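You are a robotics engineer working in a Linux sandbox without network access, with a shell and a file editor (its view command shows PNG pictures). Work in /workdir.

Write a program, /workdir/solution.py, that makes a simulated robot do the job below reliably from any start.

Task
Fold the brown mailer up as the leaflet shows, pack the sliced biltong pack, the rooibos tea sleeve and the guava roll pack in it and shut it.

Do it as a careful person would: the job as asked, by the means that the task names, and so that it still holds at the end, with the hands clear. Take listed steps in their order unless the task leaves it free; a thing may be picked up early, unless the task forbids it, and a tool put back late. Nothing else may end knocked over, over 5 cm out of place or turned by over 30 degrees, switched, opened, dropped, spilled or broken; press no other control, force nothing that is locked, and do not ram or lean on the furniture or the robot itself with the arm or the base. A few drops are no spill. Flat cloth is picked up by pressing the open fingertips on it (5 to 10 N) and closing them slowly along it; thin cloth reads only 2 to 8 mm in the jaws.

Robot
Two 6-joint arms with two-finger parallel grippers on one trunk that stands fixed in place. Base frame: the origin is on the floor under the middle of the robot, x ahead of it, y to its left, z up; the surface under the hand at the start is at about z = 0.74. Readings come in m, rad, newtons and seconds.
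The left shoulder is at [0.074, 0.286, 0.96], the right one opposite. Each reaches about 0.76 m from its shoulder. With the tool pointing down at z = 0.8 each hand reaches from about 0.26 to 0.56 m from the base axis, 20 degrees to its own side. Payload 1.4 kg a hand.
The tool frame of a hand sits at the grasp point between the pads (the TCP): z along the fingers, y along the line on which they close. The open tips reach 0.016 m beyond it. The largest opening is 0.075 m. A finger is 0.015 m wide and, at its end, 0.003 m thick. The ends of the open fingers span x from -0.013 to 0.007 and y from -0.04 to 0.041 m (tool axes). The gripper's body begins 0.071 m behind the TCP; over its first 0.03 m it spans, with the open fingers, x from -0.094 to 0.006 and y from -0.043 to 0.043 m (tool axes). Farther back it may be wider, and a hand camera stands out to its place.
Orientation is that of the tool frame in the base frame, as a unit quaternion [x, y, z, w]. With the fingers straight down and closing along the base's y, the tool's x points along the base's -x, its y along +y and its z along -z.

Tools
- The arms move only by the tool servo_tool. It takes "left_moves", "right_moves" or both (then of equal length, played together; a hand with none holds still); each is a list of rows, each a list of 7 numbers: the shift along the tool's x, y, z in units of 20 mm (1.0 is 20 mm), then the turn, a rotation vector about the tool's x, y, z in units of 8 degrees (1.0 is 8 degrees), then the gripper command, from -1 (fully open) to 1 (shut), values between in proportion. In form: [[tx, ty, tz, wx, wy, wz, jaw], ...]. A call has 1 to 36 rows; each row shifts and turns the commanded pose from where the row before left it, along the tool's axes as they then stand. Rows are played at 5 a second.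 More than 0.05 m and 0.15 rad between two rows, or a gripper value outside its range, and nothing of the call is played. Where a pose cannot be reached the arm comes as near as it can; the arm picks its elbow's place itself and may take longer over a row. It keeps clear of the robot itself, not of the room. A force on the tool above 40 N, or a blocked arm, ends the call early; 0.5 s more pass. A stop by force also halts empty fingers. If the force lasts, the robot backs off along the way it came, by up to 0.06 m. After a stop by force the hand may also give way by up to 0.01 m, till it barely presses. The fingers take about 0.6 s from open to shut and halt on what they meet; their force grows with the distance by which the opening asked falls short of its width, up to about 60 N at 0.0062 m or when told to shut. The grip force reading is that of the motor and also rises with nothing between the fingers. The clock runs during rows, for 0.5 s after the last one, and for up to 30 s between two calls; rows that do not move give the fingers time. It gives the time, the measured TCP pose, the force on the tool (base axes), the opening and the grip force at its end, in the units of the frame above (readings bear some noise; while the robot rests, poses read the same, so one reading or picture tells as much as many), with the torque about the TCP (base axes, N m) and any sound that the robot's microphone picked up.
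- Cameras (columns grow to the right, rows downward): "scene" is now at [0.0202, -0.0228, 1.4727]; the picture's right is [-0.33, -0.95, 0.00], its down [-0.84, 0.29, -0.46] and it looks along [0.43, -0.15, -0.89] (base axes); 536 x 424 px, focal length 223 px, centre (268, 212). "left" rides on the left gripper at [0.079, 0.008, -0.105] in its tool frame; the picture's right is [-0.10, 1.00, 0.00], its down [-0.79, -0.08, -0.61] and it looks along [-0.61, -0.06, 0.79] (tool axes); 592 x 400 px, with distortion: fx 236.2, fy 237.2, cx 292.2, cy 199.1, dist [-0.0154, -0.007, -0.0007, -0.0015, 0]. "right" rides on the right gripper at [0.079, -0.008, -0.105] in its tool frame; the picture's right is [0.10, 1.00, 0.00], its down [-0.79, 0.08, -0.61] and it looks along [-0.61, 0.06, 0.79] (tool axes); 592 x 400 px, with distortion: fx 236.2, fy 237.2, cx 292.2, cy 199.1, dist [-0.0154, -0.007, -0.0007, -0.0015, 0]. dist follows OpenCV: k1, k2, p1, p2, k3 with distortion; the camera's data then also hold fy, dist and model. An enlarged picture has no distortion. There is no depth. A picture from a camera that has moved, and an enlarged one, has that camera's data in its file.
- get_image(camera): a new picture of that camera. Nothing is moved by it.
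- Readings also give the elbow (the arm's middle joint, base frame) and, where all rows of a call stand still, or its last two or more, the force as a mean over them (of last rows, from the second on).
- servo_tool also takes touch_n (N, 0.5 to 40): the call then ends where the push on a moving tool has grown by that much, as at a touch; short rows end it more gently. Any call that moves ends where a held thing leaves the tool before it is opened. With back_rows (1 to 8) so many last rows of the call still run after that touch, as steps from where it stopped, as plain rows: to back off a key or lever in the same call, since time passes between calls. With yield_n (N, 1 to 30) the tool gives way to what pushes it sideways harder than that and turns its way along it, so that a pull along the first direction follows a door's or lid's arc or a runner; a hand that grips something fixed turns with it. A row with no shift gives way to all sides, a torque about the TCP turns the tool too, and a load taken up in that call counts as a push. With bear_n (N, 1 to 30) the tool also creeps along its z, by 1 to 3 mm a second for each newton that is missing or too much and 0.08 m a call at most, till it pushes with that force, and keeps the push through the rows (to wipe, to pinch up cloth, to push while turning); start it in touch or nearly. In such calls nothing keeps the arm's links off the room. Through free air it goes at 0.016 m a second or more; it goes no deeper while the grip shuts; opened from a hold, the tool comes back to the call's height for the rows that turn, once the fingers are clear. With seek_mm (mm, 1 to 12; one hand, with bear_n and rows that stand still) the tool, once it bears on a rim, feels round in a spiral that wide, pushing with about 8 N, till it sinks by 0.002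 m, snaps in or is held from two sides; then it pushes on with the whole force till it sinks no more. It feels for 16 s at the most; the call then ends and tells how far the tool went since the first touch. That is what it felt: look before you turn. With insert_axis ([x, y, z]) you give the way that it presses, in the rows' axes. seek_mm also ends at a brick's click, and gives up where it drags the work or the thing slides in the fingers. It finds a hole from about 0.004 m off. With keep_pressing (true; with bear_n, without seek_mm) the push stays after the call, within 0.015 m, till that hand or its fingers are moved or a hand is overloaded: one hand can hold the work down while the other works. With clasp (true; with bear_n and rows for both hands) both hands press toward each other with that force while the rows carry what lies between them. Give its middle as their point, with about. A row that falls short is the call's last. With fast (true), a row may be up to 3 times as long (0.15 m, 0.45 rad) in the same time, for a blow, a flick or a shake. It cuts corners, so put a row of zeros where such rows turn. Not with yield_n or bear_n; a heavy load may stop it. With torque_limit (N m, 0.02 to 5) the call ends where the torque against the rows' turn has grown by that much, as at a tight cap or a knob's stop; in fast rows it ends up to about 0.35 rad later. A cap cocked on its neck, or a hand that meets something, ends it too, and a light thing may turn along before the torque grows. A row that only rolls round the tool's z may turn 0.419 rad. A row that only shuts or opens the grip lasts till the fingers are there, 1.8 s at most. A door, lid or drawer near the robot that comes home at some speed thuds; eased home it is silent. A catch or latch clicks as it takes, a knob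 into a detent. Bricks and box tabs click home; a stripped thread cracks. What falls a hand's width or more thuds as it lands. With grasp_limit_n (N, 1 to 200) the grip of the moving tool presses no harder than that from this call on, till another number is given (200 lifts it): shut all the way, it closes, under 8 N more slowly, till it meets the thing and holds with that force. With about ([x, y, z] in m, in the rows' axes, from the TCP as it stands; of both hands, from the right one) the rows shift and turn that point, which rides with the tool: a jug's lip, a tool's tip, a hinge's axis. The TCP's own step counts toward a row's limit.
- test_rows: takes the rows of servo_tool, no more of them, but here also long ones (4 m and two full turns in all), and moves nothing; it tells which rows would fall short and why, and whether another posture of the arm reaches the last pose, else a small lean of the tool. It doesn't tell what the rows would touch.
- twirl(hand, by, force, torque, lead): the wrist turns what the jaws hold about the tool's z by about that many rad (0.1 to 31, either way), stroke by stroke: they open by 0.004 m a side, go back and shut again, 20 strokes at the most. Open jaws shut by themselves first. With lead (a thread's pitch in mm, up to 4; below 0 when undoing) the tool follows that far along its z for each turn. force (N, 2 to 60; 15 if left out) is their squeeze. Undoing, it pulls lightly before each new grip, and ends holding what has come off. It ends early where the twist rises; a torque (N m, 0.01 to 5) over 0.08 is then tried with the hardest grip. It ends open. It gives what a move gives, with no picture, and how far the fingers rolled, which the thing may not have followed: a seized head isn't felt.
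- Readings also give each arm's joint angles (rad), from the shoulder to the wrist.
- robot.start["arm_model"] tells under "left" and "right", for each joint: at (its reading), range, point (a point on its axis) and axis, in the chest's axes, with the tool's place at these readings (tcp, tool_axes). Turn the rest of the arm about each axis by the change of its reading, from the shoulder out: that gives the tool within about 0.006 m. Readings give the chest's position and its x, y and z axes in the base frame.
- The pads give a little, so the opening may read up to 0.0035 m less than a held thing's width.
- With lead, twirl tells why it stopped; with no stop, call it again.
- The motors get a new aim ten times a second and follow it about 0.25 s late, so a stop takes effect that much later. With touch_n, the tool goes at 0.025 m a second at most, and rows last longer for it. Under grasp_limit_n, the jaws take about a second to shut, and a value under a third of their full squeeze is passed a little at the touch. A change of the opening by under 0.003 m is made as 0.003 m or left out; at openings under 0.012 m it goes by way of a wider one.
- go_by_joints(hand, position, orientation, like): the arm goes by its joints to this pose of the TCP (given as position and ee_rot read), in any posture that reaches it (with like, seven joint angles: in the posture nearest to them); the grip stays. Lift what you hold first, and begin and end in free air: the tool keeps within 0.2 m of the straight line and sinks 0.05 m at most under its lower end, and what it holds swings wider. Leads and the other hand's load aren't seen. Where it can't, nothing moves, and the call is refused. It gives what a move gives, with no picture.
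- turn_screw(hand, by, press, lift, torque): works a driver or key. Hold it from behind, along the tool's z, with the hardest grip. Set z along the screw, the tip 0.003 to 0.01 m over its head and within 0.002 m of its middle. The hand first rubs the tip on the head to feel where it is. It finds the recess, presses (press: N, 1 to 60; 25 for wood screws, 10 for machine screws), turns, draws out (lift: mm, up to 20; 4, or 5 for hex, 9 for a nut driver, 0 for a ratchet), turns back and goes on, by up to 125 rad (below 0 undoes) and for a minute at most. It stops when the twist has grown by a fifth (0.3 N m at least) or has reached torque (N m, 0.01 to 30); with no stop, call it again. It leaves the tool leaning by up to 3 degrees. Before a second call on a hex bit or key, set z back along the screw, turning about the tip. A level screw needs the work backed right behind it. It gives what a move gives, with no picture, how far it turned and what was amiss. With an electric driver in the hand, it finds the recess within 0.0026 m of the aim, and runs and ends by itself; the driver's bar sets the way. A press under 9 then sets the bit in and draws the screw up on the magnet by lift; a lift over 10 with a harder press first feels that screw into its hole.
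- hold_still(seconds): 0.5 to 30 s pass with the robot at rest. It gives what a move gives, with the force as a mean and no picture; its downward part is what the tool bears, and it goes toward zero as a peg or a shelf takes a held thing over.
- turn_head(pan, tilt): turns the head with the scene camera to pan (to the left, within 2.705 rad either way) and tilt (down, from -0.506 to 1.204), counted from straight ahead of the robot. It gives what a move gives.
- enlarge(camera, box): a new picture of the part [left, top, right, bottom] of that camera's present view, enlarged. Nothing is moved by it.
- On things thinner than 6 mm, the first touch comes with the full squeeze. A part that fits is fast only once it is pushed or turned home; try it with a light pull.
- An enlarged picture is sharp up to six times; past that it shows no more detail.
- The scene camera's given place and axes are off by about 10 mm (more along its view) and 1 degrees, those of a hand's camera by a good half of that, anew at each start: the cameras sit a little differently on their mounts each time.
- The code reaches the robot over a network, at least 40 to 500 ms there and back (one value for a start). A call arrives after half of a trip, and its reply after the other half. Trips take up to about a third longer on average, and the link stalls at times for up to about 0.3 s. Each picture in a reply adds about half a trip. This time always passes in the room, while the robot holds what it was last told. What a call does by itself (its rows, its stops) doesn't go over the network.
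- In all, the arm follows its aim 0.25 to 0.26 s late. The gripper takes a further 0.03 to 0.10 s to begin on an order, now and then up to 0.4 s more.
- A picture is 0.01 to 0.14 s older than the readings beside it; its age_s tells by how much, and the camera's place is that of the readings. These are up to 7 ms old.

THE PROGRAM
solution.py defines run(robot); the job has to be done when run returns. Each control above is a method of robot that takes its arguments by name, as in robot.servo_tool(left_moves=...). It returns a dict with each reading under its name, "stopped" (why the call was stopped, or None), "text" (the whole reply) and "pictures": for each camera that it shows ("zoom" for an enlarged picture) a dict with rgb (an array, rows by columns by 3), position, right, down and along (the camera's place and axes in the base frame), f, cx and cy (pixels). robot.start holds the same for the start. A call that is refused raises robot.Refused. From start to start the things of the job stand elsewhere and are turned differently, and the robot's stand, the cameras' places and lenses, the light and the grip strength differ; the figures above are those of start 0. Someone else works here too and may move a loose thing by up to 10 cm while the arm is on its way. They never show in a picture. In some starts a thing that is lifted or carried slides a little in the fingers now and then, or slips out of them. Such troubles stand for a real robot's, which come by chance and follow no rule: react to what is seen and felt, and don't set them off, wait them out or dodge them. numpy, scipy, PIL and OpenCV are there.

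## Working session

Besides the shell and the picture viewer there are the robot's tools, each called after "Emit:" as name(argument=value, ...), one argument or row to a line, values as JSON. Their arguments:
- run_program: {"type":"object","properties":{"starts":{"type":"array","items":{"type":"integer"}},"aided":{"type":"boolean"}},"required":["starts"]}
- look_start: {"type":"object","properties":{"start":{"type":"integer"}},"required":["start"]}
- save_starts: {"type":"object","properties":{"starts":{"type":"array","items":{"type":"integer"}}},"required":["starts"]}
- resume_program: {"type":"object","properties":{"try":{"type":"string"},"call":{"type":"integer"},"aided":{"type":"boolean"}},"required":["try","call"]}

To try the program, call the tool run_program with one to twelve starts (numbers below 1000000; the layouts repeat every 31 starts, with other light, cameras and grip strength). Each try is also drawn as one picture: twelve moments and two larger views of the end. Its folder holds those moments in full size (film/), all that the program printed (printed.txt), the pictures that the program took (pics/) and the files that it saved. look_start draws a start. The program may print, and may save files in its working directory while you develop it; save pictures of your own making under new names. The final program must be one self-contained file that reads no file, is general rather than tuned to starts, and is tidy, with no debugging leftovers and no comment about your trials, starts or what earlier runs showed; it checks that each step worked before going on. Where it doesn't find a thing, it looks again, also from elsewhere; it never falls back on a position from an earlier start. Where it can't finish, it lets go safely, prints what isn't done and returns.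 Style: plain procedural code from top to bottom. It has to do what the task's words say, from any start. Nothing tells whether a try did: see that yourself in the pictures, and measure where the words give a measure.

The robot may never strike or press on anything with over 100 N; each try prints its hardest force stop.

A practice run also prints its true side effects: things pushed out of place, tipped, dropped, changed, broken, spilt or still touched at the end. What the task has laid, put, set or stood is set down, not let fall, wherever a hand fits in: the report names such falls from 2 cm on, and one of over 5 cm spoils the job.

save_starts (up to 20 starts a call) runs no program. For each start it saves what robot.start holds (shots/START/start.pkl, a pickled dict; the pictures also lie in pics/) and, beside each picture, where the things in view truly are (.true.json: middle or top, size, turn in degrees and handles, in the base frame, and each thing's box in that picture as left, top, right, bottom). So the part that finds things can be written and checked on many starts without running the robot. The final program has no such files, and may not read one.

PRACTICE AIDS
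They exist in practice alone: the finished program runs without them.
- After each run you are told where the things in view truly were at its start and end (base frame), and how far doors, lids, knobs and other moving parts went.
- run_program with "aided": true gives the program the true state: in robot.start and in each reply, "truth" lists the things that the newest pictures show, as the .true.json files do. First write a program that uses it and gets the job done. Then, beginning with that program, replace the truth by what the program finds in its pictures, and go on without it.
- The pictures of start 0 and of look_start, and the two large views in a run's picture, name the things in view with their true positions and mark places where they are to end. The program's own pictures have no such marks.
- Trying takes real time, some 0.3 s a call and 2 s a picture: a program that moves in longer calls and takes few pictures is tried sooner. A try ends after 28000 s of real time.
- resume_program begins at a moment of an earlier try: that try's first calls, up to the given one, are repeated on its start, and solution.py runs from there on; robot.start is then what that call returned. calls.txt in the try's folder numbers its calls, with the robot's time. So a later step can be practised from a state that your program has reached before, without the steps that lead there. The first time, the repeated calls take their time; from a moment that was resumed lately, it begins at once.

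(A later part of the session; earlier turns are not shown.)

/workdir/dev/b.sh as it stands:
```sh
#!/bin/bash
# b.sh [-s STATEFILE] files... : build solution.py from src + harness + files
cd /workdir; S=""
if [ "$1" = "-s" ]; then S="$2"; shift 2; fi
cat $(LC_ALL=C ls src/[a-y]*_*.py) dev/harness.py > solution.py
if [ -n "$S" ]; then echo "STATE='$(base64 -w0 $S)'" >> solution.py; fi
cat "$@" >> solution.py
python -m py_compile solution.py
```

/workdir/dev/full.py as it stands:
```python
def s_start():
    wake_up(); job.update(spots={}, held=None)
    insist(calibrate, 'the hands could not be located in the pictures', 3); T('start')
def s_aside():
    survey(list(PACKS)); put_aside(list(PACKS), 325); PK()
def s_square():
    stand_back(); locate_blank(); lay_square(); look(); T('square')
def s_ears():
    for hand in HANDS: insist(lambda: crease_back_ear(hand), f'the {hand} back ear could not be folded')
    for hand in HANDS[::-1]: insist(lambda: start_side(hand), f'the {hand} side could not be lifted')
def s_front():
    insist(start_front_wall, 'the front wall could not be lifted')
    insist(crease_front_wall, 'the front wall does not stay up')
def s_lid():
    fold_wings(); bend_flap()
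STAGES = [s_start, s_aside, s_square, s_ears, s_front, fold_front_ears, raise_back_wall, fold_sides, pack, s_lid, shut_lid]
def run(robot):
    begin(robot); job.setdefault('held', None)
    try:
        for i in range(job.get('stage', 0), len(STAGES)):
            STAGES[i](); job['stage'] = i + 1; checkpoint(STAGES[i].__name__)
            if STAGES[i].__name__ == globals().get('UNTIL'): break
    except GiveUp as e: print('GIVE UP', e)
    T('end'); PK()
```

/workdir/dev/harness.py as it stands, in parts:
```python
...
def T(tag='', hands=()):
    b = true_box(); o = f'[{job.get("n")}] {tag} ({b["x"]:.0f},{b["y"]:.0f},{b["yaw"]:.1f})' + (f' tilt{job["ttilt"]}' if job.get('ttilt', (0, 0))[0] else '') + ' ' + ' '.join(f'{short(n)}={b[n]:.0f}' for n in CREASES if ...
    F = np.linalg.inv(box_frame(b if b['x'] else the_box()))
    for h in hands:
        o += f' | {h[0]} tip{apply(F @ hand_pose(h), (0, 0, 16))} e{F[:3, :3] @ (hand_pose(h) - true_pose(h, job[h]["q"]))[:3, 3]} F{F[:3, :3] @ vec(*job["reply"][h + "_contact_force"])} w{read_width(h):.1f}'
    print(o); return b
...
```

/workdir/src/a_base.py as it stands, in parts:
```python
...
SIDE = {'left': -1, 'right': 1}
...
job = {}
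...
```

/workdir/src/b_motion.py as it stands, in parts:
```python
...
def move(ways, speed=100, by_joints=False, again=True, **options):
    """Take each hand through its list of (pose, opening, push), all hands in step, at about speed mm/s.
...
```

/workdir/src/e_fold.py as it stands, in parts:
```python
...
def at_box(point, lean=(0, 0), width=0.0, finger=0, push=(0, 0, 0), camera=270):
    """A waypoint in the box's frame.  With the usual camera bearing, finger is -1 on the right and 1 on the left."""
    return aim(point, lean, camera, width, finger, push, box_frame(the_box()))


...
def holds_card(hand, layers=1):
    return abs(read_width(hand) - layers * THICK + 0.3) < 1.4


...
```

```bash
cd /workdir && grep "rolled\|squeezed\|slid\|!" runs/078_start1/log.txt | sed -E 's/Lt=.*(Ro=)/\1/' | cut -c1-200 | head -9; for r in 069_start0 069_start20 069_start8 069_start14; do echo $r; sed -n '/checkpoint.*raise_back/,/checkpoint.*fold_sides/p' runs/$r/log.txt | grep "rolled\|squeezed\|slid\|!\|tops" | sed -E 's/[LR][fb]e=[0-9]+ //g; s/ \(the readings.*//' | cut -c1-220; done
```

```text
[170] rolled (400,-10,-90.8) front=90 back=91 lid=-14 Ro=89 Rt=65 Ri=94 Rfe=90 Rbe=90 | l tip[-109.9   31.4   29.2] e[ 0.9 -1.9 -0.6] F[ 0.5 -1.8 15.4] w2.1 | r tip[79.6 -2.  15.8] e[-4.2  1.3  2.8] F
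[171] squeezed (400,-10,-90.9) front=90 back=91 lid=-14 Ro=90 Rt=68 Ri=112 Rfe=90 Rbe=90 | r tip[90.9 -0.6 15.5] e[-0.1  2.5  2.4] F[-1.3  1.2  0.3] w8.5
[174] slid (400,-10,-90.9) front=90 back=91 lid=-14 Ro=90 Rt=69 Ri=111 Rfe=90 Rbe=90 | r tip[90.3 -7.7  6.7] e[-0.4 -4.3  0.9] F[ 1.  -1.5 24.8] w9.1
[177] slid (400,-10,-91.1) front=90 back=91 lid=-14 Ro=90 Rt=69 Ri=111 Rfe=90 Rbe=90 | r tip[89.9 -7.2  6.8] e[-0.8 -4.2  1. ] F[ 0.8 -1.3 24.5] w9.1
[180] slid (400,-9,-91.2) front=90 back=91 lid=-14 Ro=90 Rt=69 Ri=111 Rfe=90 Rbe=90 | r tip[91.3 -6.6  7.2] e[-0.4 -3.7  1.3] F[-0.1 -2.3 24.5] w8.8
[183] slid (400,-9,-91.2) front=90 back=91 lid=-14 Ro=90 Rt=69 Ri=111 Rfe=90 Rbe=90 | r tip[90.9 -6.3  7.4] e[-0.8 -3.4  1.5] F[ 0.1 -2.3 23.3] w9.0
[186] slid (400,-9,-91.2) front=90 back=91 lid=-14 Ro=90 Rt=69 Ri=111 Rfe=90 Rbe=90 | r tip[90.5 -6.   7.3] e[-1.2 -3.2  1.4] F[ 0.9 -1.9 24.9] w9.0
069_start0
[164] rolled (402,5,-91.1) front=90 back=91 lid=-11 Lt=12 Li=3 Ro=89 Rt=88 Ri=70 | l tip[-94.6  27.6  28. ] e[ 1.8 -3.2 -1.7] F[ 0.  -1.9 14.9] w2.0 | r tip[94.6 -0.1 16.6] e[-5.2  3.1  3.5] F[-1.6  1.4  1.3] w37.8
[165] squeezed (403,5,-90.8) front=90 back=91 lid=-11 Lt=12 Li=3 Ro=90 Rt=70 Ri=110 | r tip[104.3  -1.2  16.7] e[-2.3  3.3  3.6] F[-1.5  1.8  0.2] w8.6
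[168] slid (403,5,-90.8) front=90 back=91 lid=-11 Lt=12 Li=3 Ro=90 Rt=80 Ri=100 | r tip[106.7  -7.4   8.4] e[ 0.  -2.7  2.4] F[ 1.2 -2.9 26.4] w9.0
  ![169] None ['heard: click, click']
[171] slid (403,5,-90.6) front=90 back=91 lid=-11 Lt=12 Li=3 Ro=90 Rt=82 Ri=99 | r tip[107.3  -7.3   6.6] e[ 0.6 -2.1  0.7] F[ 1.1 -1.7 23.9] w9.0
[174] slid (404,4,-90.3) front=90 back=91 lid=-11 Lt=12 Li=3 Ro=90 Rt=81 Ri=99 | r tip[106.1  -7.8   8.7] e[ 0.4 -1.1  2.7] F[ 1.1 -2.5 24.2] w8.6
[182] rolled (404,4,-90.0) front=89 back=88 lid=-2 Lo=89 Lt=90 Li=68 Ro=90 Rt=81 Ri=99 | l tip[-83.6  -5.1  16.7] e[ 3.3 -0.2  3.6] F[0.7 0.1 2. ] w38.2 | r tip[105.2  -4.4  11.5] e[-0.5  2.7  3.5] F[-0.4 -1.3  7.8] w8.6
[183] squeezed (404,4,-90.3) front=89 back=88 lid=-2 Lo=90 Lt=72 Li=108 Ro=90 Rt=81 Ri=99 | l tip[-93.4  -4.5  17.2] e[0.4 0.8 4.1] F[ 0.6 -1.1  1.5] w8.6
  ![186] None ['heard: click, click']
[186] slid (404,4,-90.3) front=89 back=88 lid=-2 Lo=90 Lt=82 Li=99 Ro=90 Rt=81 Ri=99 | l tip[-95.2 -10.6   5.4] e[-1.2 -5.  -0.5] F[-0.4 -0.7 22.7] w9.0
[189] tops (404,4,-90.0) front=89 back=88 lid=-2 Lo=90 Lt=86 Li=93 Ro=90 Rt=87 Ri=93 | l tip[-94.  -25.   74.7] e[-2.  -5.7 -1.2] F[ 0.8  0.8 18.1] w0.0 | r tip[103.8 -22.6  75.3] e[ 0.7 -2.9 -0.6] F[-0.1 -1.3 18.9] w0.0
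069_start20
[174] rolled (402,-5,-91.4) front=89 back=90 lid=-11 Lt=13 Li=3 Ro=89 Rt=94 Ri=64 | l tip[-104.4   25.7   28.4] e[ 2.  -5.2 -1.4] F[ 0.9 -4.  15.6] w2.1 | r tip[83.5 -5.6 16.1] e[-6.1  0.6  3.1] F[-0.1  1.7  1.3] w38.0
[175] squeezed (404,-4,-91.1) front=89 back=90 lid=-11 Lt=13 Li=3 Ro=90 Rt=69 Ri=111 | r tip[95.3 -5.3 16.4] e[-2.3  3.2  3.4] F[-1.7  2.   1.2] w8.4
[178] slid (404,-4,-91.1) front=89 back=91 lid=-11 Lt=13 Li=3 Ro=90 Rt=71 Ri=110 | r tip[ 95.8 -13.5   7.1] e[-1.7 -4.6  1.2] F[ 0.4 -1.4 25. ] w8.6
  ![181] None ['heard: click, click']
[181] slid (404,-4,-91.1) front=89 back=91 lid=-11 Lt=13 Li=3 Ro=90 Rt=80 Ri=100 | r tip[ 95.8 -13.9   6.5] e[-1.7 -5.   0.6] F[ 0.1 -0.1 23. ] w8.8
[189] rolled (404,-4,-90.8) front=89 back=87 lid=-2 Lo=89 Lt=93 Li=65 Ro=90 Rt=80 Ri=100 | l tip[-92.2  -8.5  15.2] e[ 4.6 -1.7  2.1] F[1.9 1.1 1.4] w37.8 | r tip[95.2 -7.7 11.6] e[-2.3  1.3  3.6] F[-0.1 -1.9  7.5] w8.8
[190] squeezed (404,-6,-90.8) front=87 back=87 lid=-2 Lo=90 Lt=72 Li=108 Ro=90 Rt=81 Ri=100 | l tip[-105.    -7.1   15.5] e[ 0.8 -0.4  2.4] F[1.5 2.1 0.7] w8.4
  ![193] None ['heard: click, click']
[193] slid (404,-5,-90.8) front=89 back=87 lid=-2 Lo=90 Lt=82 Li=98 Ro=90 Rt=81 Ri=100 | l tip[-104.9  -14.8    5.1] e[-0.2 -7.7 -0.7] F[-0.8 -3.1 25.3] w9.0
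[196] tops (404,-3,-91.0) front=89 back=87 lid=-2 Lo=90 Lt=90 Li=91 Ro=90 Rt=95 Ri=86 | l tip[-100.3  -28.2   72.4] e[ 0.3 -6.8 -3.5] F[ 0.  -0.4 16.8] w0.0 | r tip[ 92.5 -27.2  74. ] e[-1.7 -5.2 -1.9] F[-2.   0.8 20.2] 
069_start8
  ![170] stopped in row 16 (right hand): the force on the tool passed its limit at 44 N
[171] rolled (425,1,-86.0) front=90 back=91 lid=-11 Lt=14 Li=2 Lw=-2 Ro=77 Rt=41 Ri=77 | l tip[-104.6   21.1   30.1] e[-5.7  3.1  0.2] F[-1.7  0.5  1.1] w2.2 | r tip[ 93.  -10.6  65.2] e[-1.4 21.5 51.2] F[  4.6 -11.3  30
[172] squeezed (426,3,-86.0) front=90 back=91 lid=-11 Lt=14 Li=2 Lw=-3 Ro=90 Rt=56 Ri=122 | r tip[94.1 -6.1 62.9] e[-8.3 27.3 48.7] F[ 3.8 -7.1 23. ] w8.3
  ![175] None ['heard: click, click']
[175] slid (419,-3,-88.1) front=90 back=91 lid=-11 Lt=14 Li=2 Lw=-2 Ro=90 Rt=81 Ri=100 | r tip[ 95.4 -35.7   3.5] e[ -2.4 -10.9  -2.2] F[ 0.7  1.2 25.4] w9.2
[183] rolled (421,-4,-88.9) front=89 back=88 Lo=89 Lt=98 Li=60 Ro=90 Rt=81 Ri=100 | l tip[-91.6 -17.2  13.2] e[ 5.2 -2.8  0.3] F[-0.2 -0.4  2.5] w38.3 | r tip[ 94.4 -30.    9.5] e[-2.8 -4.8  1.6] F[ 0.6 -0.3  8.9] w9.2
[184] squeezed (422,-7,-89.5) front=89 back=88 Lo=90 Lt=69 Li=111 Ro=90 Rt=81 Ri=100 | l tip[-104.4  -16.    14.4] e[2.1 0.4 1.4] F[1.7 2.9 0.6] w8.5
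[187] slid (422,-6,-89.4) front=89 back=88 Lo=90 Lt=71 Li=109 Ro=90 Rt=81 Ri=100 | l tip[-106.5  -22.3    7.7] e[-0.9 -5.7  1.8] F[-0.  -2.6 25.8] w8.6
  ![189] None ['heard: click, click']
[190] slid (422,-6,-89.4) front=89 back=88 Lo=90 Lt=80 Li=100 Ro=90 Rt=81 Ri=100 | l tip[-106.6  -23.     6.4] e[-1.  -6.3  0.5] F[-1.1 -1.5 25.6] w9.0
[193] slid (422,-6,-89.7) front=89 back=88 Lo=90 Lt=81 Li=99 Ro=90 Rt=81 Ri=100 | l tip[-106.2  -24.4    5.9] e[-0.7 -7.2  0.1] F[ 1.4 -0.4 25. ] w9.0
[196] tops (424,-4,-89.0) front=89 back=88 Lo=90 Lt=93 Li=87 Ro=90 Rt=91 Ri=89 | l tip[-101.4  -36.7   74.2] e[-0.1 -4.8 -1.7] F[-0.3  0.  19. ] w0.0 | r tip[ 92.6 -42.4  72.5] e[ -0.8 -14.   -3.2] F[-0.8  0.1 21.7] w0.0
069_start14
[166] rolled (389,-2,-90.5) front=90 back=90 lid=-12 Lt=11 Li=5 Ro=89 Rt=89 Ri=70 | l tip[-100.3   41.3   28. ] e[ 2.6 -3.6 -1.8] F[-0.4 -2.  14.4] w2.1 | r tip[88.9 11.5 14.2] e[-3.3  3.2  1.2] F[-1.9  0.8  1. ] w38.1
[167] squeezed (390,-2,-90.2) front=90 back=90 lid=-12 Lt=11 Li=5 Ro=90 Rt=69 Ri=111 | r tip[98.  10.4 13.8] e[-1.   3.4  0.7] F[-3.1  3.1  0.5] w8.4
[170] slid (390,-2,-90.0) front=90 back=90 lid=-12 Lt=11 Li=5 Ro=90 Rt=76 Ri=104 | r tip[99.9  5.3  7.1] e[ 0.8 -1.1  1.2] F[ 2.1 -3.5 26. ] w8.8
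  ![172] None ['heard: click, click']
[173] slid (390,-2,-90.0) front=90 back=90 lid=-12 Lt=11 Li=5 Ro=90 Rt=80 Ri=100 | r tip[100.1   5.    5.6] e[ 1.  -1.3 -0.3] F[ 1.9 -2.1 25.8] w9.1
[176] slid (391,-2,-90.0) front=90 back=90 lid=-12 Lt=11 Li=5 Ro=90 Rt=80 Ri=100 | r tip[101.3   3.6   7.3] e[ 2.  -1.7  1.3] F[ 1.8 -2.6 27.6] w8.8
  ![184] stopped in row 16 (left hand): the force on the tool passed its limit at 46 N
  ![185] stopped in row 10 (left hand): the force on the tool passed its limit at 42 N
[185] rolled (401,-8,-92.0) front=90 back=88 lid=-2 Lo=78 Lt=53 Li=64 Ro=90 Rt=80 Ri=100 | l tip[-100.8    5.8   74.4] e[0. 0. 0.] F[-1.  -0.9  3.8] w38.8 | r tip[97.   7.4 12.6] e[0. 0. 0.] F[ 1.6  0.8 -0.6] w8.8
[186] squeezed (414,-18,-98.0) front=90 back=88 lid=-2 Lo=90 Lt=73 Li=80 Ro=90 Rt=80 Ri=100 | l tip[-100.6    1.7   69.3] e[11.9 31.2 55. ] F[ -2.6 -12.3  31. ] w8.0
  ![189] stopped in row 4 (left hand): the force on the tool passed its limit at 40 N
  ![190] stopped in row 29 (left hand): the force on the tool passed its limit at 40 N
[190] slid (418,-19,-99.0) front=90 back=88 lid=-2 Lo=90 Lt=78 Li=68 Ro=90 Rt=80 Ri=100 | l tip[-100.4    4.5   78.1] e[0. 0. 0.] F[-1.3 -1.4  4.5] w8.0
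  ![193] stopped in row 4 (left hand): the force on the tool passed its limit at 42 N
  ![194] stopped in row 33 (left hand): the force on the tool passed its limit at 40 N
[194] slid (421,-22,-100.0) front=90 back=88 lid=-2 Lo=90 Lt=77 Li=65 Ro=90 Rt=80 Ri=100 | l tip[-100.4    6.5   78.3] e[0. 0. 0.] F[ 0.  -1.4  4.9] w8.0
  ![197] stopped in row 6 (left hand): the force on the tool passed its limit at 41 N
  ![198] stopped in row 36 (left hand): the force on the tool passed its limit at 42 N
[198] slid (424,-24,-101.0) front=90 back=88 lid=-2 Lo=90 Lt=78 Li=64 Ro=90 Rt=80 Ri=100 | l tip[-100.6    6.4   78.3] e[0. 0. 0.] F[-0.6 -2.5  6.5] w8.0
[201] tops (379,-16,-89.0) front=90 back=88 lid=-2 Lo=64 Lt=74 Li=39 Ro=90 Rt=79 Ri=100 | l tip[-115.     0.6   72.1] e[-3.2 -6.2 -3.7] F[-0.5 -0.7 22.1] w0.0 | r tip[ 87.4 -21.8  46. ] e[  4.2 -23.6 -29.5] F[-2.2 -0.8  
```

```bash
cd /workdir && cat > /tmp/u.py <<'EOF'
UNTIL='fold_sides'
def astride(hand, height, width, down=0):
    return at_box((SIDE[hand] * 99.7, 12, height+2), (0, 36), width, push=(0, 0, -down))
def seat_side(hand):
    move({hand: [astride(hand, 15, 0)] * 7}, 60, grasp_limit_n=50); T('squeezed', [hand])
    for _ in range(3 if holds_card(hand, 3.1) else 0):
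        move({hand: [astride(hand, 15, 14)] * 4}, 60)
        move({hand: [astride(hand, 15, 0)] * 7}, 60, grasp_limit_n=14)
        move({hand: [astride(hand, 6, 0, 8), astride(hand, 6, 0, 20), astride(hand, 6, 0, 20)]}, 30); T('slid', [hand])
        if job['clicks'] > 1: break
        move({hand: [astride(hand, 6, 13, 20)] * 4}, 30); T('loose', [hand])
        if job['clicks'] > 1: break
    return job['clicks'] > 0
EOF
dev/b.sh -s runs/077_start1/state166.pkl dev/full.py /tmp/u.py
```

```text
(no output)
```

Emit:
resume_program(
  try="077_start1",
  call=166,
  aided=true,
)

```text
start 1: the program ran to its end; ended at 402 s after 29 calls; force stops 0; side effects: none; picture: runs/079_start1/film.png
truly, at the start (base frame, m): brown mailer middle [0.389, 0.039, 0.741], turned -75.0 degrees; sliced biltong pack middle [0.335, 0.503, 0.748], turned -155.0 degrees; brown mailer inside top [0.393, 0.04, 0.743], turned -75.0 degrees; rooibos tea sleeve middle [0.583, -0.203, 0.749], turned -106.0 degrees; guava roll pack middle [0.344, -0.294, 0.748], turned 34.0 degrees; brown mailer left outer wall middle [0.352, 0.174, 0.741], turned to 0.0 degrees (shut 90.0, open 0.0); brown mailer left wall top middle [0.342, 0.213, 0.741], turned to 0.0 degrees (shut 90.0, open 0.0); brown mailer right front ear middle [0.329, -0.109, 0.741], turned to -0.0 degrees (shut 90.0, open 0.0); brown mailer right wall top middle [0.436, -0.134, 0.741], turned to 0.0 degrees (shut 90.0, open 0.0); brown mailer right inner wall middle [0.447, -0.172, 0.741], turned to 0.0 degrees (shut 90.0, open 0.0); brown mailer left inner wall middle [0.332, 0.251, 0.741], turned to 0.0 degrees (shut 90.0, open 0.0); brown mailer left back ear middle [0.449, 0.188, 0.741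], turned to 0.0 degrees (shut 90.0, open 0.0); brown mailer left front ear middle [0.262, 0.137, 0.741], turned to -0.0 degrees (shut 90.0, open 0.0); brown mailer right outer wall middle [0.426, -0.096, 0.741], turned to -0.0 degrees (shut 90.0, open 0.0); brown mailer back wall middle [0.484, 0.065, 0.741], turned to -0.0 degrees (shut 90.0, open 0.0); brown mailer front wall middle [0.295, 0.014, 0.741], turned to 0.0 degrees (shut 90.0, open 0.0)
truly, at the end (base frame, m): brown mailer middle [0.399, -0.01, 0.741], turned -92.0 degrees; sliced biltong pack middle [0.335, 0.503, 0.748], turned -155.0 degrees; brown mailer inside top [0.403, -0.01, 0.743], turned -92.0 degrees; rooibos tea sleeve middle [0.547, -0.414, 0.749], turned -110.0 degrees; guava roll pack middle [0.347, -0.389, 0.748], turned 34.0 degrees; brown mailer right lid wing middle [0.462, -0.131, 0.874], turned to -1.1 degrees (shut 90.0, open 0.0); brown mailer left lid wing middle [0.469, 0.108, 0.874], turned to -1.3 degrees (shut 90.0, open 0.0); brown mailer right wall top middle [0.396, -0.11, 0.814], turned to 91.0 degrees (shut 90.0, open 0.0); brown mailer left wall top middle [0.402, 0.09, 0.814], turned to 92.3 degrees (shut 90.0, open 0.0); brown mailer right outer wall middle [0.396, -0.113, 0.778], turned to 89.6 degrees (shut 90.0, open 0.0); brown mailer left outer wall middle [0.402, 0.094, 0.778], turned to 89.6 degrees (shut 90.0, open 0.0); brown mailer right inner wall middle [0.396, -0.106, 0.778], turned to 88.5 degrees (shut 90.0, open 0.0); brown mailer left inner wall middle [0.402, 0.086, 0.778], turned to 87.1 degrees (shut 90.0, open 0.0); brown mailer right back ear middle [0.43, -0.111, 0.777], turned to 89.6 degrees (shut 90.0, open 0.0); brown mailer left back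 ear middle [0.436, 0.089, 0.777], turned to 89.6 degrees (shut 90.0, open 0.0); brown mailer lid middle [0.465, -0.012, 0.874], turned to -3.1 degrees (shut 90.0, open 0.0)
truly, parts that move: brown mailer left outer wall turns from 90 (shut) to 0 (open) degrees: 0 at the start, 0 to 90.3 on the way, 89.6 at the end; brown mailer left wall top turns from 90 (shut) to 0 (open) degrees: 0 at the start, 0 to 93.2 on the way, 92.3 at the end; brown mailer right front ear turns from 90 (shut) to 0 (open) degrees: -0 at the start, -0 to 94.6 on the way, 89.7 at the end; brown mailer right wall top turns from 90 (shut) to 0 (open) degrees: 0 at the start, 0 to 91 on the way, 91 at the end; brown mailer right inner wall turns from 90 (shut) to 0 (open) degrees: 0 at the start, 0 to 104.4 on the way, 88.5 at the end; brown mailer left inner wall turns from 90 (shut) to 0 (open) degrees: 0 at the start, 0 to 110.5 on the way, 87.1 at the end; brown mailer left back ear turns from 90 (shut) to 0 (open) degrees: 0 at the start, 0 to 90 on the way, 89.6 at the end; brown mailer left front ear turns from 90 (shut) to 0 (open) degrees: -0 at the start, -0 to 101.6 on the way, 90 at the end
```

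```bash
cd /workdir; cat > dev/raw.sh <<'EOF'
#!/bin/bash
# raw.sh RUN regex: chosen lines with the sides' angles
egrep "$2" /workdir/runs/$1/log.txt | sed -E 's/[LR][fb]e=(8[5-9]|9[0-3]) //g; s/ \(the readings.*//; s/  +/ /g; s/front=(89|90|91) //' | cut -c1-${W:-220}
EOF
chmod +x dev/raw.sh; dev/raw.sh $(ls runs | tail -1) "raised|rolled|squeezed|slid|loose|!|tops|free|GIVE|look|ERR"
```

```text
[169] raised (399,-10,-90.8) back=92 lid=-14 Lt=14 Li=2 Lfe=102 Lw=-2 Ro=77 Rt=48 Ri=13 Rfe=95 | r tip[91.2 -6. 94.2] e[-1.1 2.1 1.4] F[ 2.2 -2.2 1.1] w73.6
[170] rolled (400,-10,-90.9) back=91 lid=-14 Lt=14 Li=2 Lfe=102 Lw=-2 Ro=89 Rt=68 Ri=91 | l tip[-110. 31.6 29. ] e[ 0.8 -1.7 -0.8] F[ 0.7 -2. 15.5] w2.1 | r tip[79.5 -1.4 16. ] e[-4.4 1.9 3.1] F[0.6 0.1 1. ] w38.4
[171] squeezed (399,-10,-91.4) back=91 lid=-14 Lt=14 Li=2 Lfe=101 Lw=-2 Ro=90 Rt=76 Ri=104 | r tip[90.9 1.4 15.2] e[ 0.2 -6.5 -1.3] F[-4.4 5.5 4.5] w8.5
[174] slid (399,-11,-91.2) back=91 lid=-14 Lt=14 Li=2 Lfe=101 Lw=-2 Ro=90 Rt=77 Ri=104 | r tip[90.4 -0.6 7.3] e[ 0.8 -8.5 -0.3] F[ 1.4 -2.7 26.6] w8.8
 ![175] None ['heard: click, click']
[175] loose (399,-11,-91.2) back=91 lid=-14 Lt=14 Li=2 Lfe=101 Lw=-2 Ro=90 Rt=90 Ri=89 | r tip[89.2 -0.6 6.3] e[-0.3 -8.4 -1.4] F[-0.2 -1.1 26.5] w12.7
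 look [] card 356 bare 0.007
 ERR [-4.9 8.8 0.4] lid:-7/-14 Lfe:94/102 Rt:85/91 Ri:95/90 Rfe:94/90
[182] raised (398,-10,-90.6) back=88 lid=-4 Lo=78 Lt=47 Li=14 Lfe=102 Ro=90 Rt=91 Ri=90 | l tip[-108.7 -6.9 94.7] e[1.1 2.6 1.9] F[-3.1 -2.2 1.6] w73.8
[183] rolled (398,-10,-90.7) back=88 lid=-4 Lo=89 Lt=92 Li=64 Ro=90 Rt=91 Ri=90 | l tip[-95.6 -1.4 17.2] e[5.7 2.2 4.2] F[1. 1.1 0.9] w38.0 | r tip[89.4 6.9 14.3] e[-1.2 -1.5 4.3] F[ 0.9 -0.6 10. ] w8.8
[184] squeezed (399,-12,-91.2) back=87 lid=-4 Lo=90 Lt=70 Li=110 Ro=90 Rt=91 Ri=90 | l tip[-108.2 -0.4 18.6] e[ 2.1 -4.3 1.9] F[1. 2.8 2.5] w8.5
[187] slid (399,-11,-91.2) back=87 lid=-4 Lo=90 Lt=76 Li=104 Ro=90 Rt=91 Ri=90 | l tip[-111.2 -1.4 10.6] e[-1.7 -5.5 2.8] F[-1.2 -6.1 26.5] w9.0
 ![188] None ['heard: click, click']
[188] loose (399,-11,-91.2) back=89 lid=-4 Lo=90 Lt=92 Li=87 Ro=90 Rt=91 Ri=90 | l tip[-109.8 -2.8 7.8] e[-0.5 -6.8 0. ] F[-1.4 -2.3 26.9] w13.0
[191] tops (399,-10,-92.0) back=89 lid=-4 Lo=90 Lt=93 Li=87 Ro=90 Rt=91 Ri=88 | l tip[-106.7 -24.9 74.5] e[-1. -3.5 -1.4] F[ 0.8 0.1 21.3] w0.0 | r tip[ 89. -20.4 73.5] e[-0.2 -4.8 -2.4] F[-2.1 -0.5 19.6] w0.0
[192] free (399,-10,-92.0) back=89 lid=-4 Lo=90 Lt=92 Li=87 Ro=90 Rt=91 Ri=88 | l tip[-277.3 -54.5 130.5] e[-0.1 -0.1 0.5] F[ 0.1 -2.3 -0.1] w0.0 | r tip[261.6 -38.1 130. ] e[-0.9 -0.2 -0. ] F[ 0.4 -3.1 0.2] w0.0
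 look [-96, -107] card 436 bare 0.030
 ERR [-3.3 9.1 0.8] 
```

```bash
cd /workdir; wc -l src/*.py dev/full.py dev/harness.py; cat dev/b.sh; cat dev/full.py; cat /tmp/u.py
```

```text
  243 src/a_base.py
  165 src/b_motion.py
  264 src/c_vision.py
  106 src/cc_find.py
  177 src/d_setup.py
  147 src/dd_aside.py
  426 src/e_fold.py
   87 src/f_pack.py
  167 src/g_lid.py
   24 dev/full.py
  100 dev/harness.py
 1906 total
#!/bin/bash
# b.sh [-s STATEFILE] files... : build solution.py from src + harness + files
cd /workdir; S=""
if [ "$1" = "-s" ]; then S="$2"; shift 2; fi
cat $(LC_ALL=C ls src/[a-y]*_*.py) dev/harness.py > solution.py
if [ -n "$S" ]; then echo "STATE='$(base64 -w0 $S)'" >> solution.py; fi
cat "$@" >> solution.py
python -m py_compile solution.py
def s_start():
    wake_up(); job.update(spots={}, held=None)
    insist(calibrate, 'the hands could not be located in the pictures', 3); T('start')
def s_aside():
    survey(list(PACKS)); put_aside(list(PACKS), 325); PK()
def s_square():
    stand_back(); locate_blank(); lay_square(); look(); T('square')
def s_ears():
    for hand in HANDS: insist(lambda: crease_back_ear(hand), f'the {hand} back ear could not be folded')
    for hand in HANDS[::-1]: insist(lambda: start_side(hand), f'the {hand} side could not be lifted')
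def s_front():
    insist(start_front_wall, 'the front wall could not be lifted')
    insist(crease_front_wall, 'the front wall does not stay up')
def s_lid():
    fold_wings(); bend_flap()
STAGES = [s_start, s_aside, s_square, s_ears, s_front, fold_front_ears, raise_back_wall, fold_sides, pack, s_lid, shut_lid]
def run(robot):
    begin(robot); job.setdefault('held', None)
    try:
        for i in range(job.get('stage', 0), len(STAGES)):
            STAGES[i](); job['stage'] = i + 1; checkpoint(STAGES[i].__name__)
            if STAGES[i].__name__ == globals().get('UNTIL'): break
    except GiveUp as e: print('GIVE UP', e)
    T('end'); PK()
UNTIL='fold_sides'
def astride(hand, height, width, down=0):
    return at_box((SIDE[hand] * 99.7, 12, height+2), (0, 36), width, push=(0, 0, -down))
def seat_side(hand):
    move({hand: [astride(hand, 15, 0)] * 7}, 60, grasp_limit_n=50); T('squeezed', [hand])
    for _ in range(3 if holds_card(hand, 3.1) else 0):
        move({hand: [astride(hand, 15, 14)] * 4}, 60)
        move({hand: [astride(hand, 15, 0)] * 7}, 60, grasp_limit_n=14)
        move({hand: [astride(hand, 6, 0, 8), astride(hand, 6, 0, 20), astride(hand, 6, 0, 20)]}, 30); T('slid', [hand])
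        if job['clicks'] > 1: break
        move({hand: [astride(hand, 6, 13, 20)] * 4}, 30); T('loose', [hand])
        if job['clicks'] > 1: break
    return job['clicks'] > 0
```

```bash
cd /workdir; cat src/a_base.py src/b_motion.py
```

```text
"""Fold the brown mailer, pack three things into it and shut it.

Lengths are in mm and angles in degrees.  The room's frame is the robot's base
frame with z = 0 on the table.  The box's frame lies under the middle of its
floor: X to its right, Y toward its lid, Z up.
"""
import re

import cv2
import numpy as np
from scipy.ndimage import map_coordinates
from scipy.spatial import cKDTree
from scipy.spatial.transform import Rotation

HANDS = ('left', 'right')
SIDE = {'left': -1, 'right': 1}
OTHER = {'left': 'right', 'right': 'left'}
TABLE_HEIGHT = 740.0
job = {}


class GiveUp(Exception):
    """A step could not be done."""


# ---------------------------------------------------------------- geometry

def vec(*values):
    return np.array(values, float)


def unit(v):
    return np.asarray(v, float) / np.linalg.norm(v)


def sin(angle):
    return np.sin(np.radians(angle))


def cos(angle):
    return np.cos(np.radians(angle))


def wrap(angle, period=360.0):
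    return (angle + period / 2) % period - period / 2


def turn(x, y, z):
    """Rotation matrix of a rotation vector."""
    return cv2.Rodrigues(np.radians(vec(x, y, z)))[0]


def turn_of(matrix):
    """Rotation vector of a rotation matrix."""
    return Rotation.from_matrix(matrix).as_rotvec(degrees=True)


def pose(point=(0, 0, 0), axes=np.eye(3)):
    result = np.eye(4)
    result[:3, :3], result[:3, 3] = axes, point
    return result


def apply(frame, points):
    return np.asarray(points, float) @ frame[:3, :3].T + frame[:3, 3]


def nudged(frame, change):
    """A frame shifted and turned about its own origin, both in the room's axes."""
    return pose(frame[:3, 3] + change[:3], turn(*change[3:]) @ frame[:3, :3])


def change_of(old, new):
    return np.r_[new[:3, 3] - old[:3, 3], turn_of(new[:3, :3] @ old[:3, :3].T)]


def room_point(point):
    """A point of the base frame, in metres, as a point of the room's frame."""
    return vec(*point) * 1000 - vec(0, 0, TABLE_HEIGHT)


# ---------------------------------------------------------------- the arms

FLIP = np.diag([-1.0, 1.0, -1.0])
WRIST_TO_TCP = vec(44, 0, 166.3)
UPPER_ARM, FOREARM, FOREARM_BEND, WRIST = 264.0, 252.24, 13.761, 74.0
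JOINT_LOW = vec(-147, -87, 32, -87.9, -87.9, -117.9)
JOINT_HIGH = vec(147, 117, 175, 87.9, 87.9, 117.9)


def shoulder(hand):
    return vec(60, -300 * SIDE[hand], 220)


def forward(hand, q):
    """Pose of the TCP at these joint angles."""
    forearm = q[1] + q[2] - 90
    wrist = forearm + q[3]
    out = 20 + UPPER_ARM * sin(q[1]) + FOREARM * cos(forearm - FOREARM_BEND) + WRIST * cos(wrist)
    up = UPPER_ARM * cos(q[1]) - FOREARM * sin(forearm - FOREARM_BEND) - WRIST * sin(wrist)
    swing = turn(0, 0, q[0])
    axes = swing @ turn(0, wrist - 90, 0) @ turn(q[4], 0, 0) @ turn(0, 0, q[5]) @ FLIP
    return pose(shoulder(hand) + swing @ vec(out, 0, up) + axes @ WRIST_TO_TCP, axes)


def inverse(hand, frame):
    """Joint angles for a pose of the TCP, and the room left to the nearest limit."""
    centre = apply(frame, -WRIST_TO_TCP) - shoulder(hand)
    swing = np.degrees(np.arctan2(centre[1], centre[0]))
    m = turn(0, 0, -swing) @ frame[:3, :3] @ FLIP
    wrist = np.degrees(np.arctan2(m[0, 2], m[2, 2])) + 90
    out = np.hypot(*centre[:2]) - 20 - WRIST * cos(wrist)
    up = centre[2] + WRIST * sin(wrist)
    slack = UPPER_ARM + FOREARM - 4 - np.hypot(out, up)
    span = np.clip(np.hypot(out, up), 30, UPPER_ARM + FOREARM - 4)
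    upper = np.degrees(np.arctan2(out, up) - np.arccos(
        (span ** 2 + UPPER_ARM ** 2 - FOREARM ** 2) / (2 * span * UPPER_ARM)))
    bend = np.degrees(np.arccos((span ** 2 - UPPER_ARM ** 2 - FOREARM ** 2) / (2 * UPPER_ARM * FOREARM)))
    forearm = upper + bend - 90 + FOREARM_BEND
    q = vec(swing, upper, forearm - upper + 90, wrap(wrist - forearm),
            np.degrees(np.arcsin(np.clip(-m[1, 2], -1, 1))), np.degrees(np.arctan2(m[1, 0], m[1, 1])))
    return q, min((q - JOINT_LOW).min(), (JOINT_HIGH - q).min(), slack / 2)


def jacobian(hand, q):
    """Shift (mm) and turn (degrees) of the TCP for one degree of each joint."""
    here = forward(hand, q)
    return np.array([change_of(here, forward(hand, q + 0.01 * e)) * 100 for e in np.eye(6)]).T


# ---------------------------------------------------------------- the blank

THICK = 2.8


def mirrored(half):
    return half + [(-x, y) for x, y in half[::-1]]


def blank_panels():
    """Each panel's parent, a point of its crease, the crease's axis and its outline on the flat blank."""
    panels = {
        'floor': (None, None, None, mirrored([(103.2, -61.5), (103.2, 61.5)])),
        'front': ('floor', (0, -61.5), (-1, 0), mirrored(
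            [(0, -122.5), (5, -123.5), (9.5, -128), (11, -133), (100.4, -133), (100.4, -61.5)])),
        'back': ('floor', (0, 61.5), (1, 0), mirrored([(100.4, 61.5), (100.4, 134.4)])),
        'lid': ('back', (0, 134.4), (1, 0), mirrored([(92, 134.4), (92, 253.7)])),
        'flap': ('lid', (0, 253.7), (1, 0), mirrored(
            [(87, 253.7), (87, 300), (85.5, 308), (81, 314.5), (74.5, 319), (67, 320.4)]))}
    ear = [(100, 65), (154, 65), (157, 68), (157, 116.5), (132.5, 129.5), (100, 132)]
    for hand, s in SIDE.items():
        for name, parent, crease, outline in (
                ('outer', 'floor', 103.2, [(103.2, -62.7), (176.3, -62.7), (176.3, 62.7), (103.2, 62.7)]),
                ('top', hand + ' outer', 176.3, [(176.3, -58.5), (183.2, -58.5), (183.2, 58.5), (176.3, 58.5)]),
                ('inner', hand + ' top', 183.2, [(183.2, -58.5), (253.6, -55.5), (253.6, 55.5), (183.2, 58.5)]),
                ('front ear', 'front', 100, [(x, -y) for x, y in ear]),
                ('back ear', 'back', 100, ear),
                ('wing', 'lid', 92, [(92, 137.5), (103, 139.5), (117, 145.5), (131, 155.5), (144, 169.5),
                                     (155.6, 187.5), (155.6, 224), (92, 246)])):
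            panels[f'{hand} {name}'] = (parent, (s * crease, 0), (0, -s), [(s * x, y) for x, y in outline])
    return panels


PANELS = blank_panels()
CREASES = list(PANELS)[1:]
BOX_KEYS = ['x', 'y', 'yaw'] + CREASES
SLOTS = [[(s * 94.3, t * 19.5), (s * 99, t * 19.5), (s * 99, t * 45), (s * 94.3, t * 45)]
         for s in (-1, 1) for t in (-1, 1)]


def box_frame(box):
    return pose((box['x'], box['y'], 0), turn(0, 0, box['yaw']))


def panel_frames(box):
    """For each panel, the frame that carries points of the flat blank's middle plane into the room."""
    frames = {'floor': box_frame(box) @ pose((0, 0, THICK / 2))}
    for name in CREASES:
        parent, point, axis, _ = PANELS[name]
        point, axes = vec(*point, 0), turn(*vec(*axis, 0) * box[name])
        frames[name] = frames[parent] @ pose(point - axes @ point, axes)
    return frames


def outlines(box):
    """The corners of each panel in the room."""
    return [apply(frame, [(x, y, 0) for x, y in PANELS[name][3]]) for name, frame in panel_frames(box).items()]


# ---------------------------------------------------------------- what is believed
# One Kalman filter holds the arms' and cameras' errors, the box's place and its creases' angles.
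# An arm has six joint offsets, a shift, its camera's shift and turn, and a gain for sag.

PART = {'left': slice(0, 16), 'right': slice(16, 32), 'scene': slice(32, 38), 'box': slice(38, 57)}
MIDDLE_POSTURE = vec(0, 35, 105, 30, 0, 0)


def first_belief():
    arm = [2.5] * 6 + [12] * 3 + [5] * 3 + [0.6] * 3 + [0.4]
    job['mean'] = np.zeros(57)
    job['mean'][[15, 31]] = -0.6
    job['spread'] = np.diag(vec(*arm, *arm, 8, 8, 12, 1, 1, 1, 300, 300, 180, *[0.05] * 16) ** 2)


def the_box():
    return dict(zip(BOX_KEYS, job['mean'][PART['box']]))


def expect(changes, doubt):
    """Set what is believed of the box after it was handled, and how doubtful that is."""
    for key, value in changes.items():
        i = PART['box'].start + BOX_KEYS.index(key)
        job['mean'][i] = value
        job['spread'][i, :] = job['spread'][:, i] = 0
        job['spread'][i, i] = doubt ** 2


def may_have_slid(shift, angle):
    i = PART['box'].start
    job['spread'][i:i + 3, i:i + 3] += np.diag(vec(shift, shift, angle) ** 2)


def arm_errors(hand, mean=None):
    """An arm's joint offsets, joint gains and shift."""
    errors = (job['mean'] if mean is None else mean)[PART[hand]]
    middle = MIDDLE_POSTURE + vec(40 * SIDE[hand], 0, 0, 0, 0, 0)
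    gains = vec(1, 1, 1, 1, 1, 0) * np.radians(errors[15])
    shift = errors[6:9] + (forward(hand, middle) - forward(hand, middle + errors[:6]))[:3, 3]
    return errors[:6] - gains * middle, 1 + gains, shift


def true_pose(hand, q, mean=None):
    """Where the TCP truly is when the joints read q."""
    offsets, gains, shift = arm_errors(hand, mean)
    return pose(shift) @ forward(hand, q * gains + offsets)


def joints_for(hand, frame):
    """The joint readings at which the TCP truly has this pose, and the room left to the nearest limit."""
    offsets, gains, shift = arm_errors(hand)
    q, room = inverse(hand, pose(-shift) @ frame)
    q = (q - offsets) / gains
    return q, min(room, (q - JOINT_LOW).min(), (JOINT_HIGH - q).min())


# ---------------------------------------------------------------- moving

STIFFNESS = vec(80, 80, 80, 13, 10, 10)
FRICTION = vec(0.15, 0.65, 0.45, 0.35, 0.35, 0.3)
NO_PUSH = np.zeros(6)


def call(name, **arguments):
    reply = getattr(job['robot'], name)(**arguments)
    if 'left_position' in reply:
        job['reply'] = reply
    return reply


def read_pose(hand):
    reply = job['reply']
    return pose(room_point(reply[hand + '_position']), Rotation.from_quat(reply[hand + '_ee_rot']).as_matrix())


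def read_joints(hand):
    return inverse(hand, read_pose(hand))[0]


def read_width(hand):
    return job['reply'][hand + '_width'] * 1000


def hand_pose(hand):
    return true_pose(hand, read_joints(hand))


def take_over(hand, frame=None):
    """Go on from where the arm now is, or from a pose that it is about to be sent to."""
    frame = read_pose(hand) if frame is None else frame
    q = inverse(hand, frame)[0]
    width = job[hand]['width'] if hand in job else read_width(hand)
    job[hand] = {'sent': frame, 'q': q, 'aim': q, 'drag': np.zeros(6), 'width': width, 'push': NO_PUSH}


def send_outright(hand):
    """Give an arm its pose as a whole: rows count from the robot's own aim, which a stop leaves unknown."""
    frame = job[hand]['sent']
    try:
        stopped = call('go_by_joints', hand=hand, position=((frame[:3, 3] + (0, 0, TABLE_HEIGHT)) / 1000).tolist(),
                       orientation=Rotation.from_matrix(frame[:3, :3]).as_quat().tolist(),
                       like=job['reply'][hand + '_joint angles'])['stopped']
    except job['robot'].Refused as refusal:
        D('  refused', refusal)
        stopped = True
    if stopped:
        D('  outright stopped', stopped)
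        take_over(hand)
    else:
        job['astray'].discard(hand)


def stretches(hand, way, by_joints):
    """The stretches of a way, each as (start, end) with a pose or joint angles, an opening and a push."""
    arm = job[hand]
    places = [(arm['q'] if by_joints else true_pose(hand, arm['q']), arm['width'], arm['push'])]
    for frame, width, push in way:
        places.append((joints_for(hand, frame)[0] if by_joints else frame, width, push))
    return list(zip(places, places[1:]))


def between(hand, start, end, part):
    """Joint readings, opening and push part way along a stretch."""
    if start[0].ndim == 1:
        q = start[0] + (end[0] - start[0]) * part
    else:
        q = joints_for(hand, nudged(start[0], change_of(start[0], end[0]) * part))[0]
    q = np.clip(q, JOINT_LOW + 1, JOINT_HIGH - 1)
    return q, start[1] + (end[1] - start[1]) * part, start[2] + (end[2] - start[2]) * part


def rows_needed(hand, start, end, speed):
    frames = [forward(hand, between(hand, start, end, part)[0]) for part in (0, 0.25, 0.5, 0.75, 1)]
    changes = np.array([change_of(a, b) for a, b in zip(frames, frames[1:])])
    length = max(np.linalg.norm(changes[:, :3], axis=1).sum() + 2 * np.linalg.norm(end[2] - start[2]),
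                 2.5 * np.linalg.norm(changes[:, 3:], axis=1).sum())
    touching = end[2].any() and not start[2].any()
    return max(1, int(np.ceil(length * 5 / (min(speed, 40) if touching else speed))))


def next_state(hand, arm, q, width, push):
    """The pose to send so that the soft, sticky joints come to q and push with that force (N) and moment (N m)."""
    aim = q.copy()
    if push.any():
        slopes = jacobian(hand, q)
        aim += np.degrees((np.degrees(slopes[:3].T @ push[:3] / 1000) + slopes[3:].T @ push[3:]) / STIFFNESS)
    drag = np.clip(arm['drag'] + (aim - arm['aim']) / 0.1, -1, 1)
    sent = forward(hand, np.clip(aim + FRICTION * drag, JOINT_LOW, JOINT_HIGH))
    return {'sent': sent, 'q': q, 'aim': aim, 'drag': drag, 'width': width, 'push': push}


def move(ways, speed=100, by_joints=False, again=True, **options):
    """Take each hand through its list of (pose, opening, push), all hands in step, at about speed mm/s.

    Tells whether they got through; after a stop by force the rest is tried once more, slowly.
    """
    for hand in sorted(job['astray']):
        send_outright(hand)
    count = max(map(len, ways.values()))
    ways = {hand: way + way[-1:] * (count - len(way)) for hand, way in ways.items()}
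    parts = {hand: stretches(hand, way, by_joints) for hand, way in ways.items()}
    states, heading_for = [{hand: job[hand] for hand in ways}], [0]
    for i in range(count):
        n = max(rows_needed(hand, *parts[hand][i], speed) for hand in ways)
        for k in range(n):
            last = states[-1]
            state = {hand: next_state(hand, last[hand], *between(hand, *parts[hand][i], (k + 1) / n)) for hand in ways}
            changes = {hand: change_of(last[hand]['sent'], state[hand]['sent']) for hand in ways}
            size = max(max(np.linalg.norm(c[:3]) / 48, np.linalg.norm(c[3:]) / 8.3) for c in changes.values())
            pieces = max(1, int(np.ceil(size / (3 if speed > 110 else 1))))
            states += [{hand: {**state[hand], 'sent': nudged(last[hand]['sent'], changes[hand] * (j + 1) / pieces)}
                        for hand in ways} for j in range(pieces)]
            heading_for += [i] * pieces
    for first in range(0, len(states) - 1, 36):
        if not play(states[first:first + 37], {**options, 'fast': True} if speed > 110 else options):
            row = re.search(r'in row (\d+)', job['reply']['stopped'] or '')
            if not (row and again):
                return False
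            rest = heading_for[min(first + int(row.group(1)), len(states) - 1)]
            return move({hand: way[rest:] for hand, way in ways.items()}, min(speed / 2, 60), by_joints, False, **options)
    return True


def play(states, options):
    """Send the rows that lead through these states of the arms; tells whether all of them were played."""
    rows = {hand + '_moves': [] for hand in states[0]}
    for old, new in zip(states, states[1:]):
        for hand in new:
            change, back = change_of(old[hand]['sent'], new[hand]['sent']), old[hand]['sent'][:3, :3].T
            jaw = np.clip(1 - 2 * new[hand]['width'] / 75, -1, 1)
            rows[hand + '_moves'].append(np.r_[back @ change[:3] / 20, back @ change[3:] / 8, jaw].tolist())
    reply = call('servo_tool', **rows, **options)
    job['clicks'] += reply['text'].count('click')
    job.update(states[-1])
    if reply['stopped']:
        job['astray'] = set(HANDS)
        for hand in states[0]:
            take_over(hand)
        return False
    shortfalls = re.findall(r'(left|right) hand out of reach\D*(\d+).*?short by ([\d.]+) m', reply['text'])
    for hand, row, short in shortfalls:
        old, new = states[int(row) - 1], states[int(row)]
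        change = change_of(old[hand]['sent'], new[hand]['sent'])
        part = max(0, 1 - 1000 * float(short) / max(np.linalg.norm(change[:3]), 1))
        job.update({other: new[other] for other in new if other not in [entry[0] for entry in shortfalls]})
        job[hand] = {**new[hand], 'sent': nudged(old[hand]['sent'], change * part)}
        job['astray'].add(hand)
    return not shortfalls


def aim(point, lean, camera, width=0.0, finger=0, push=(0, 0, 0), frame=np.eye(4)):
    """A waypoint that puts the fingertips at a point of some frame.

    The fingers lean from straight down by the vector lean (degrees, toward x and y), and the camera's side
    of the hand faces the bearing camera.  With finger 1 or -1, the point is for that finger's pad.
    """
    axes = turn(lean[1], -lean[0], 0) @ turn(0, 0, camera + 180) @ FLIP
    tool = pose(point, axes) @ pose((0, -finger * width / 2, -16))
    return frame @ tool, float(width), np.r_[frame[:3, :3] @ vec(*push), 0, 0, 0]
```

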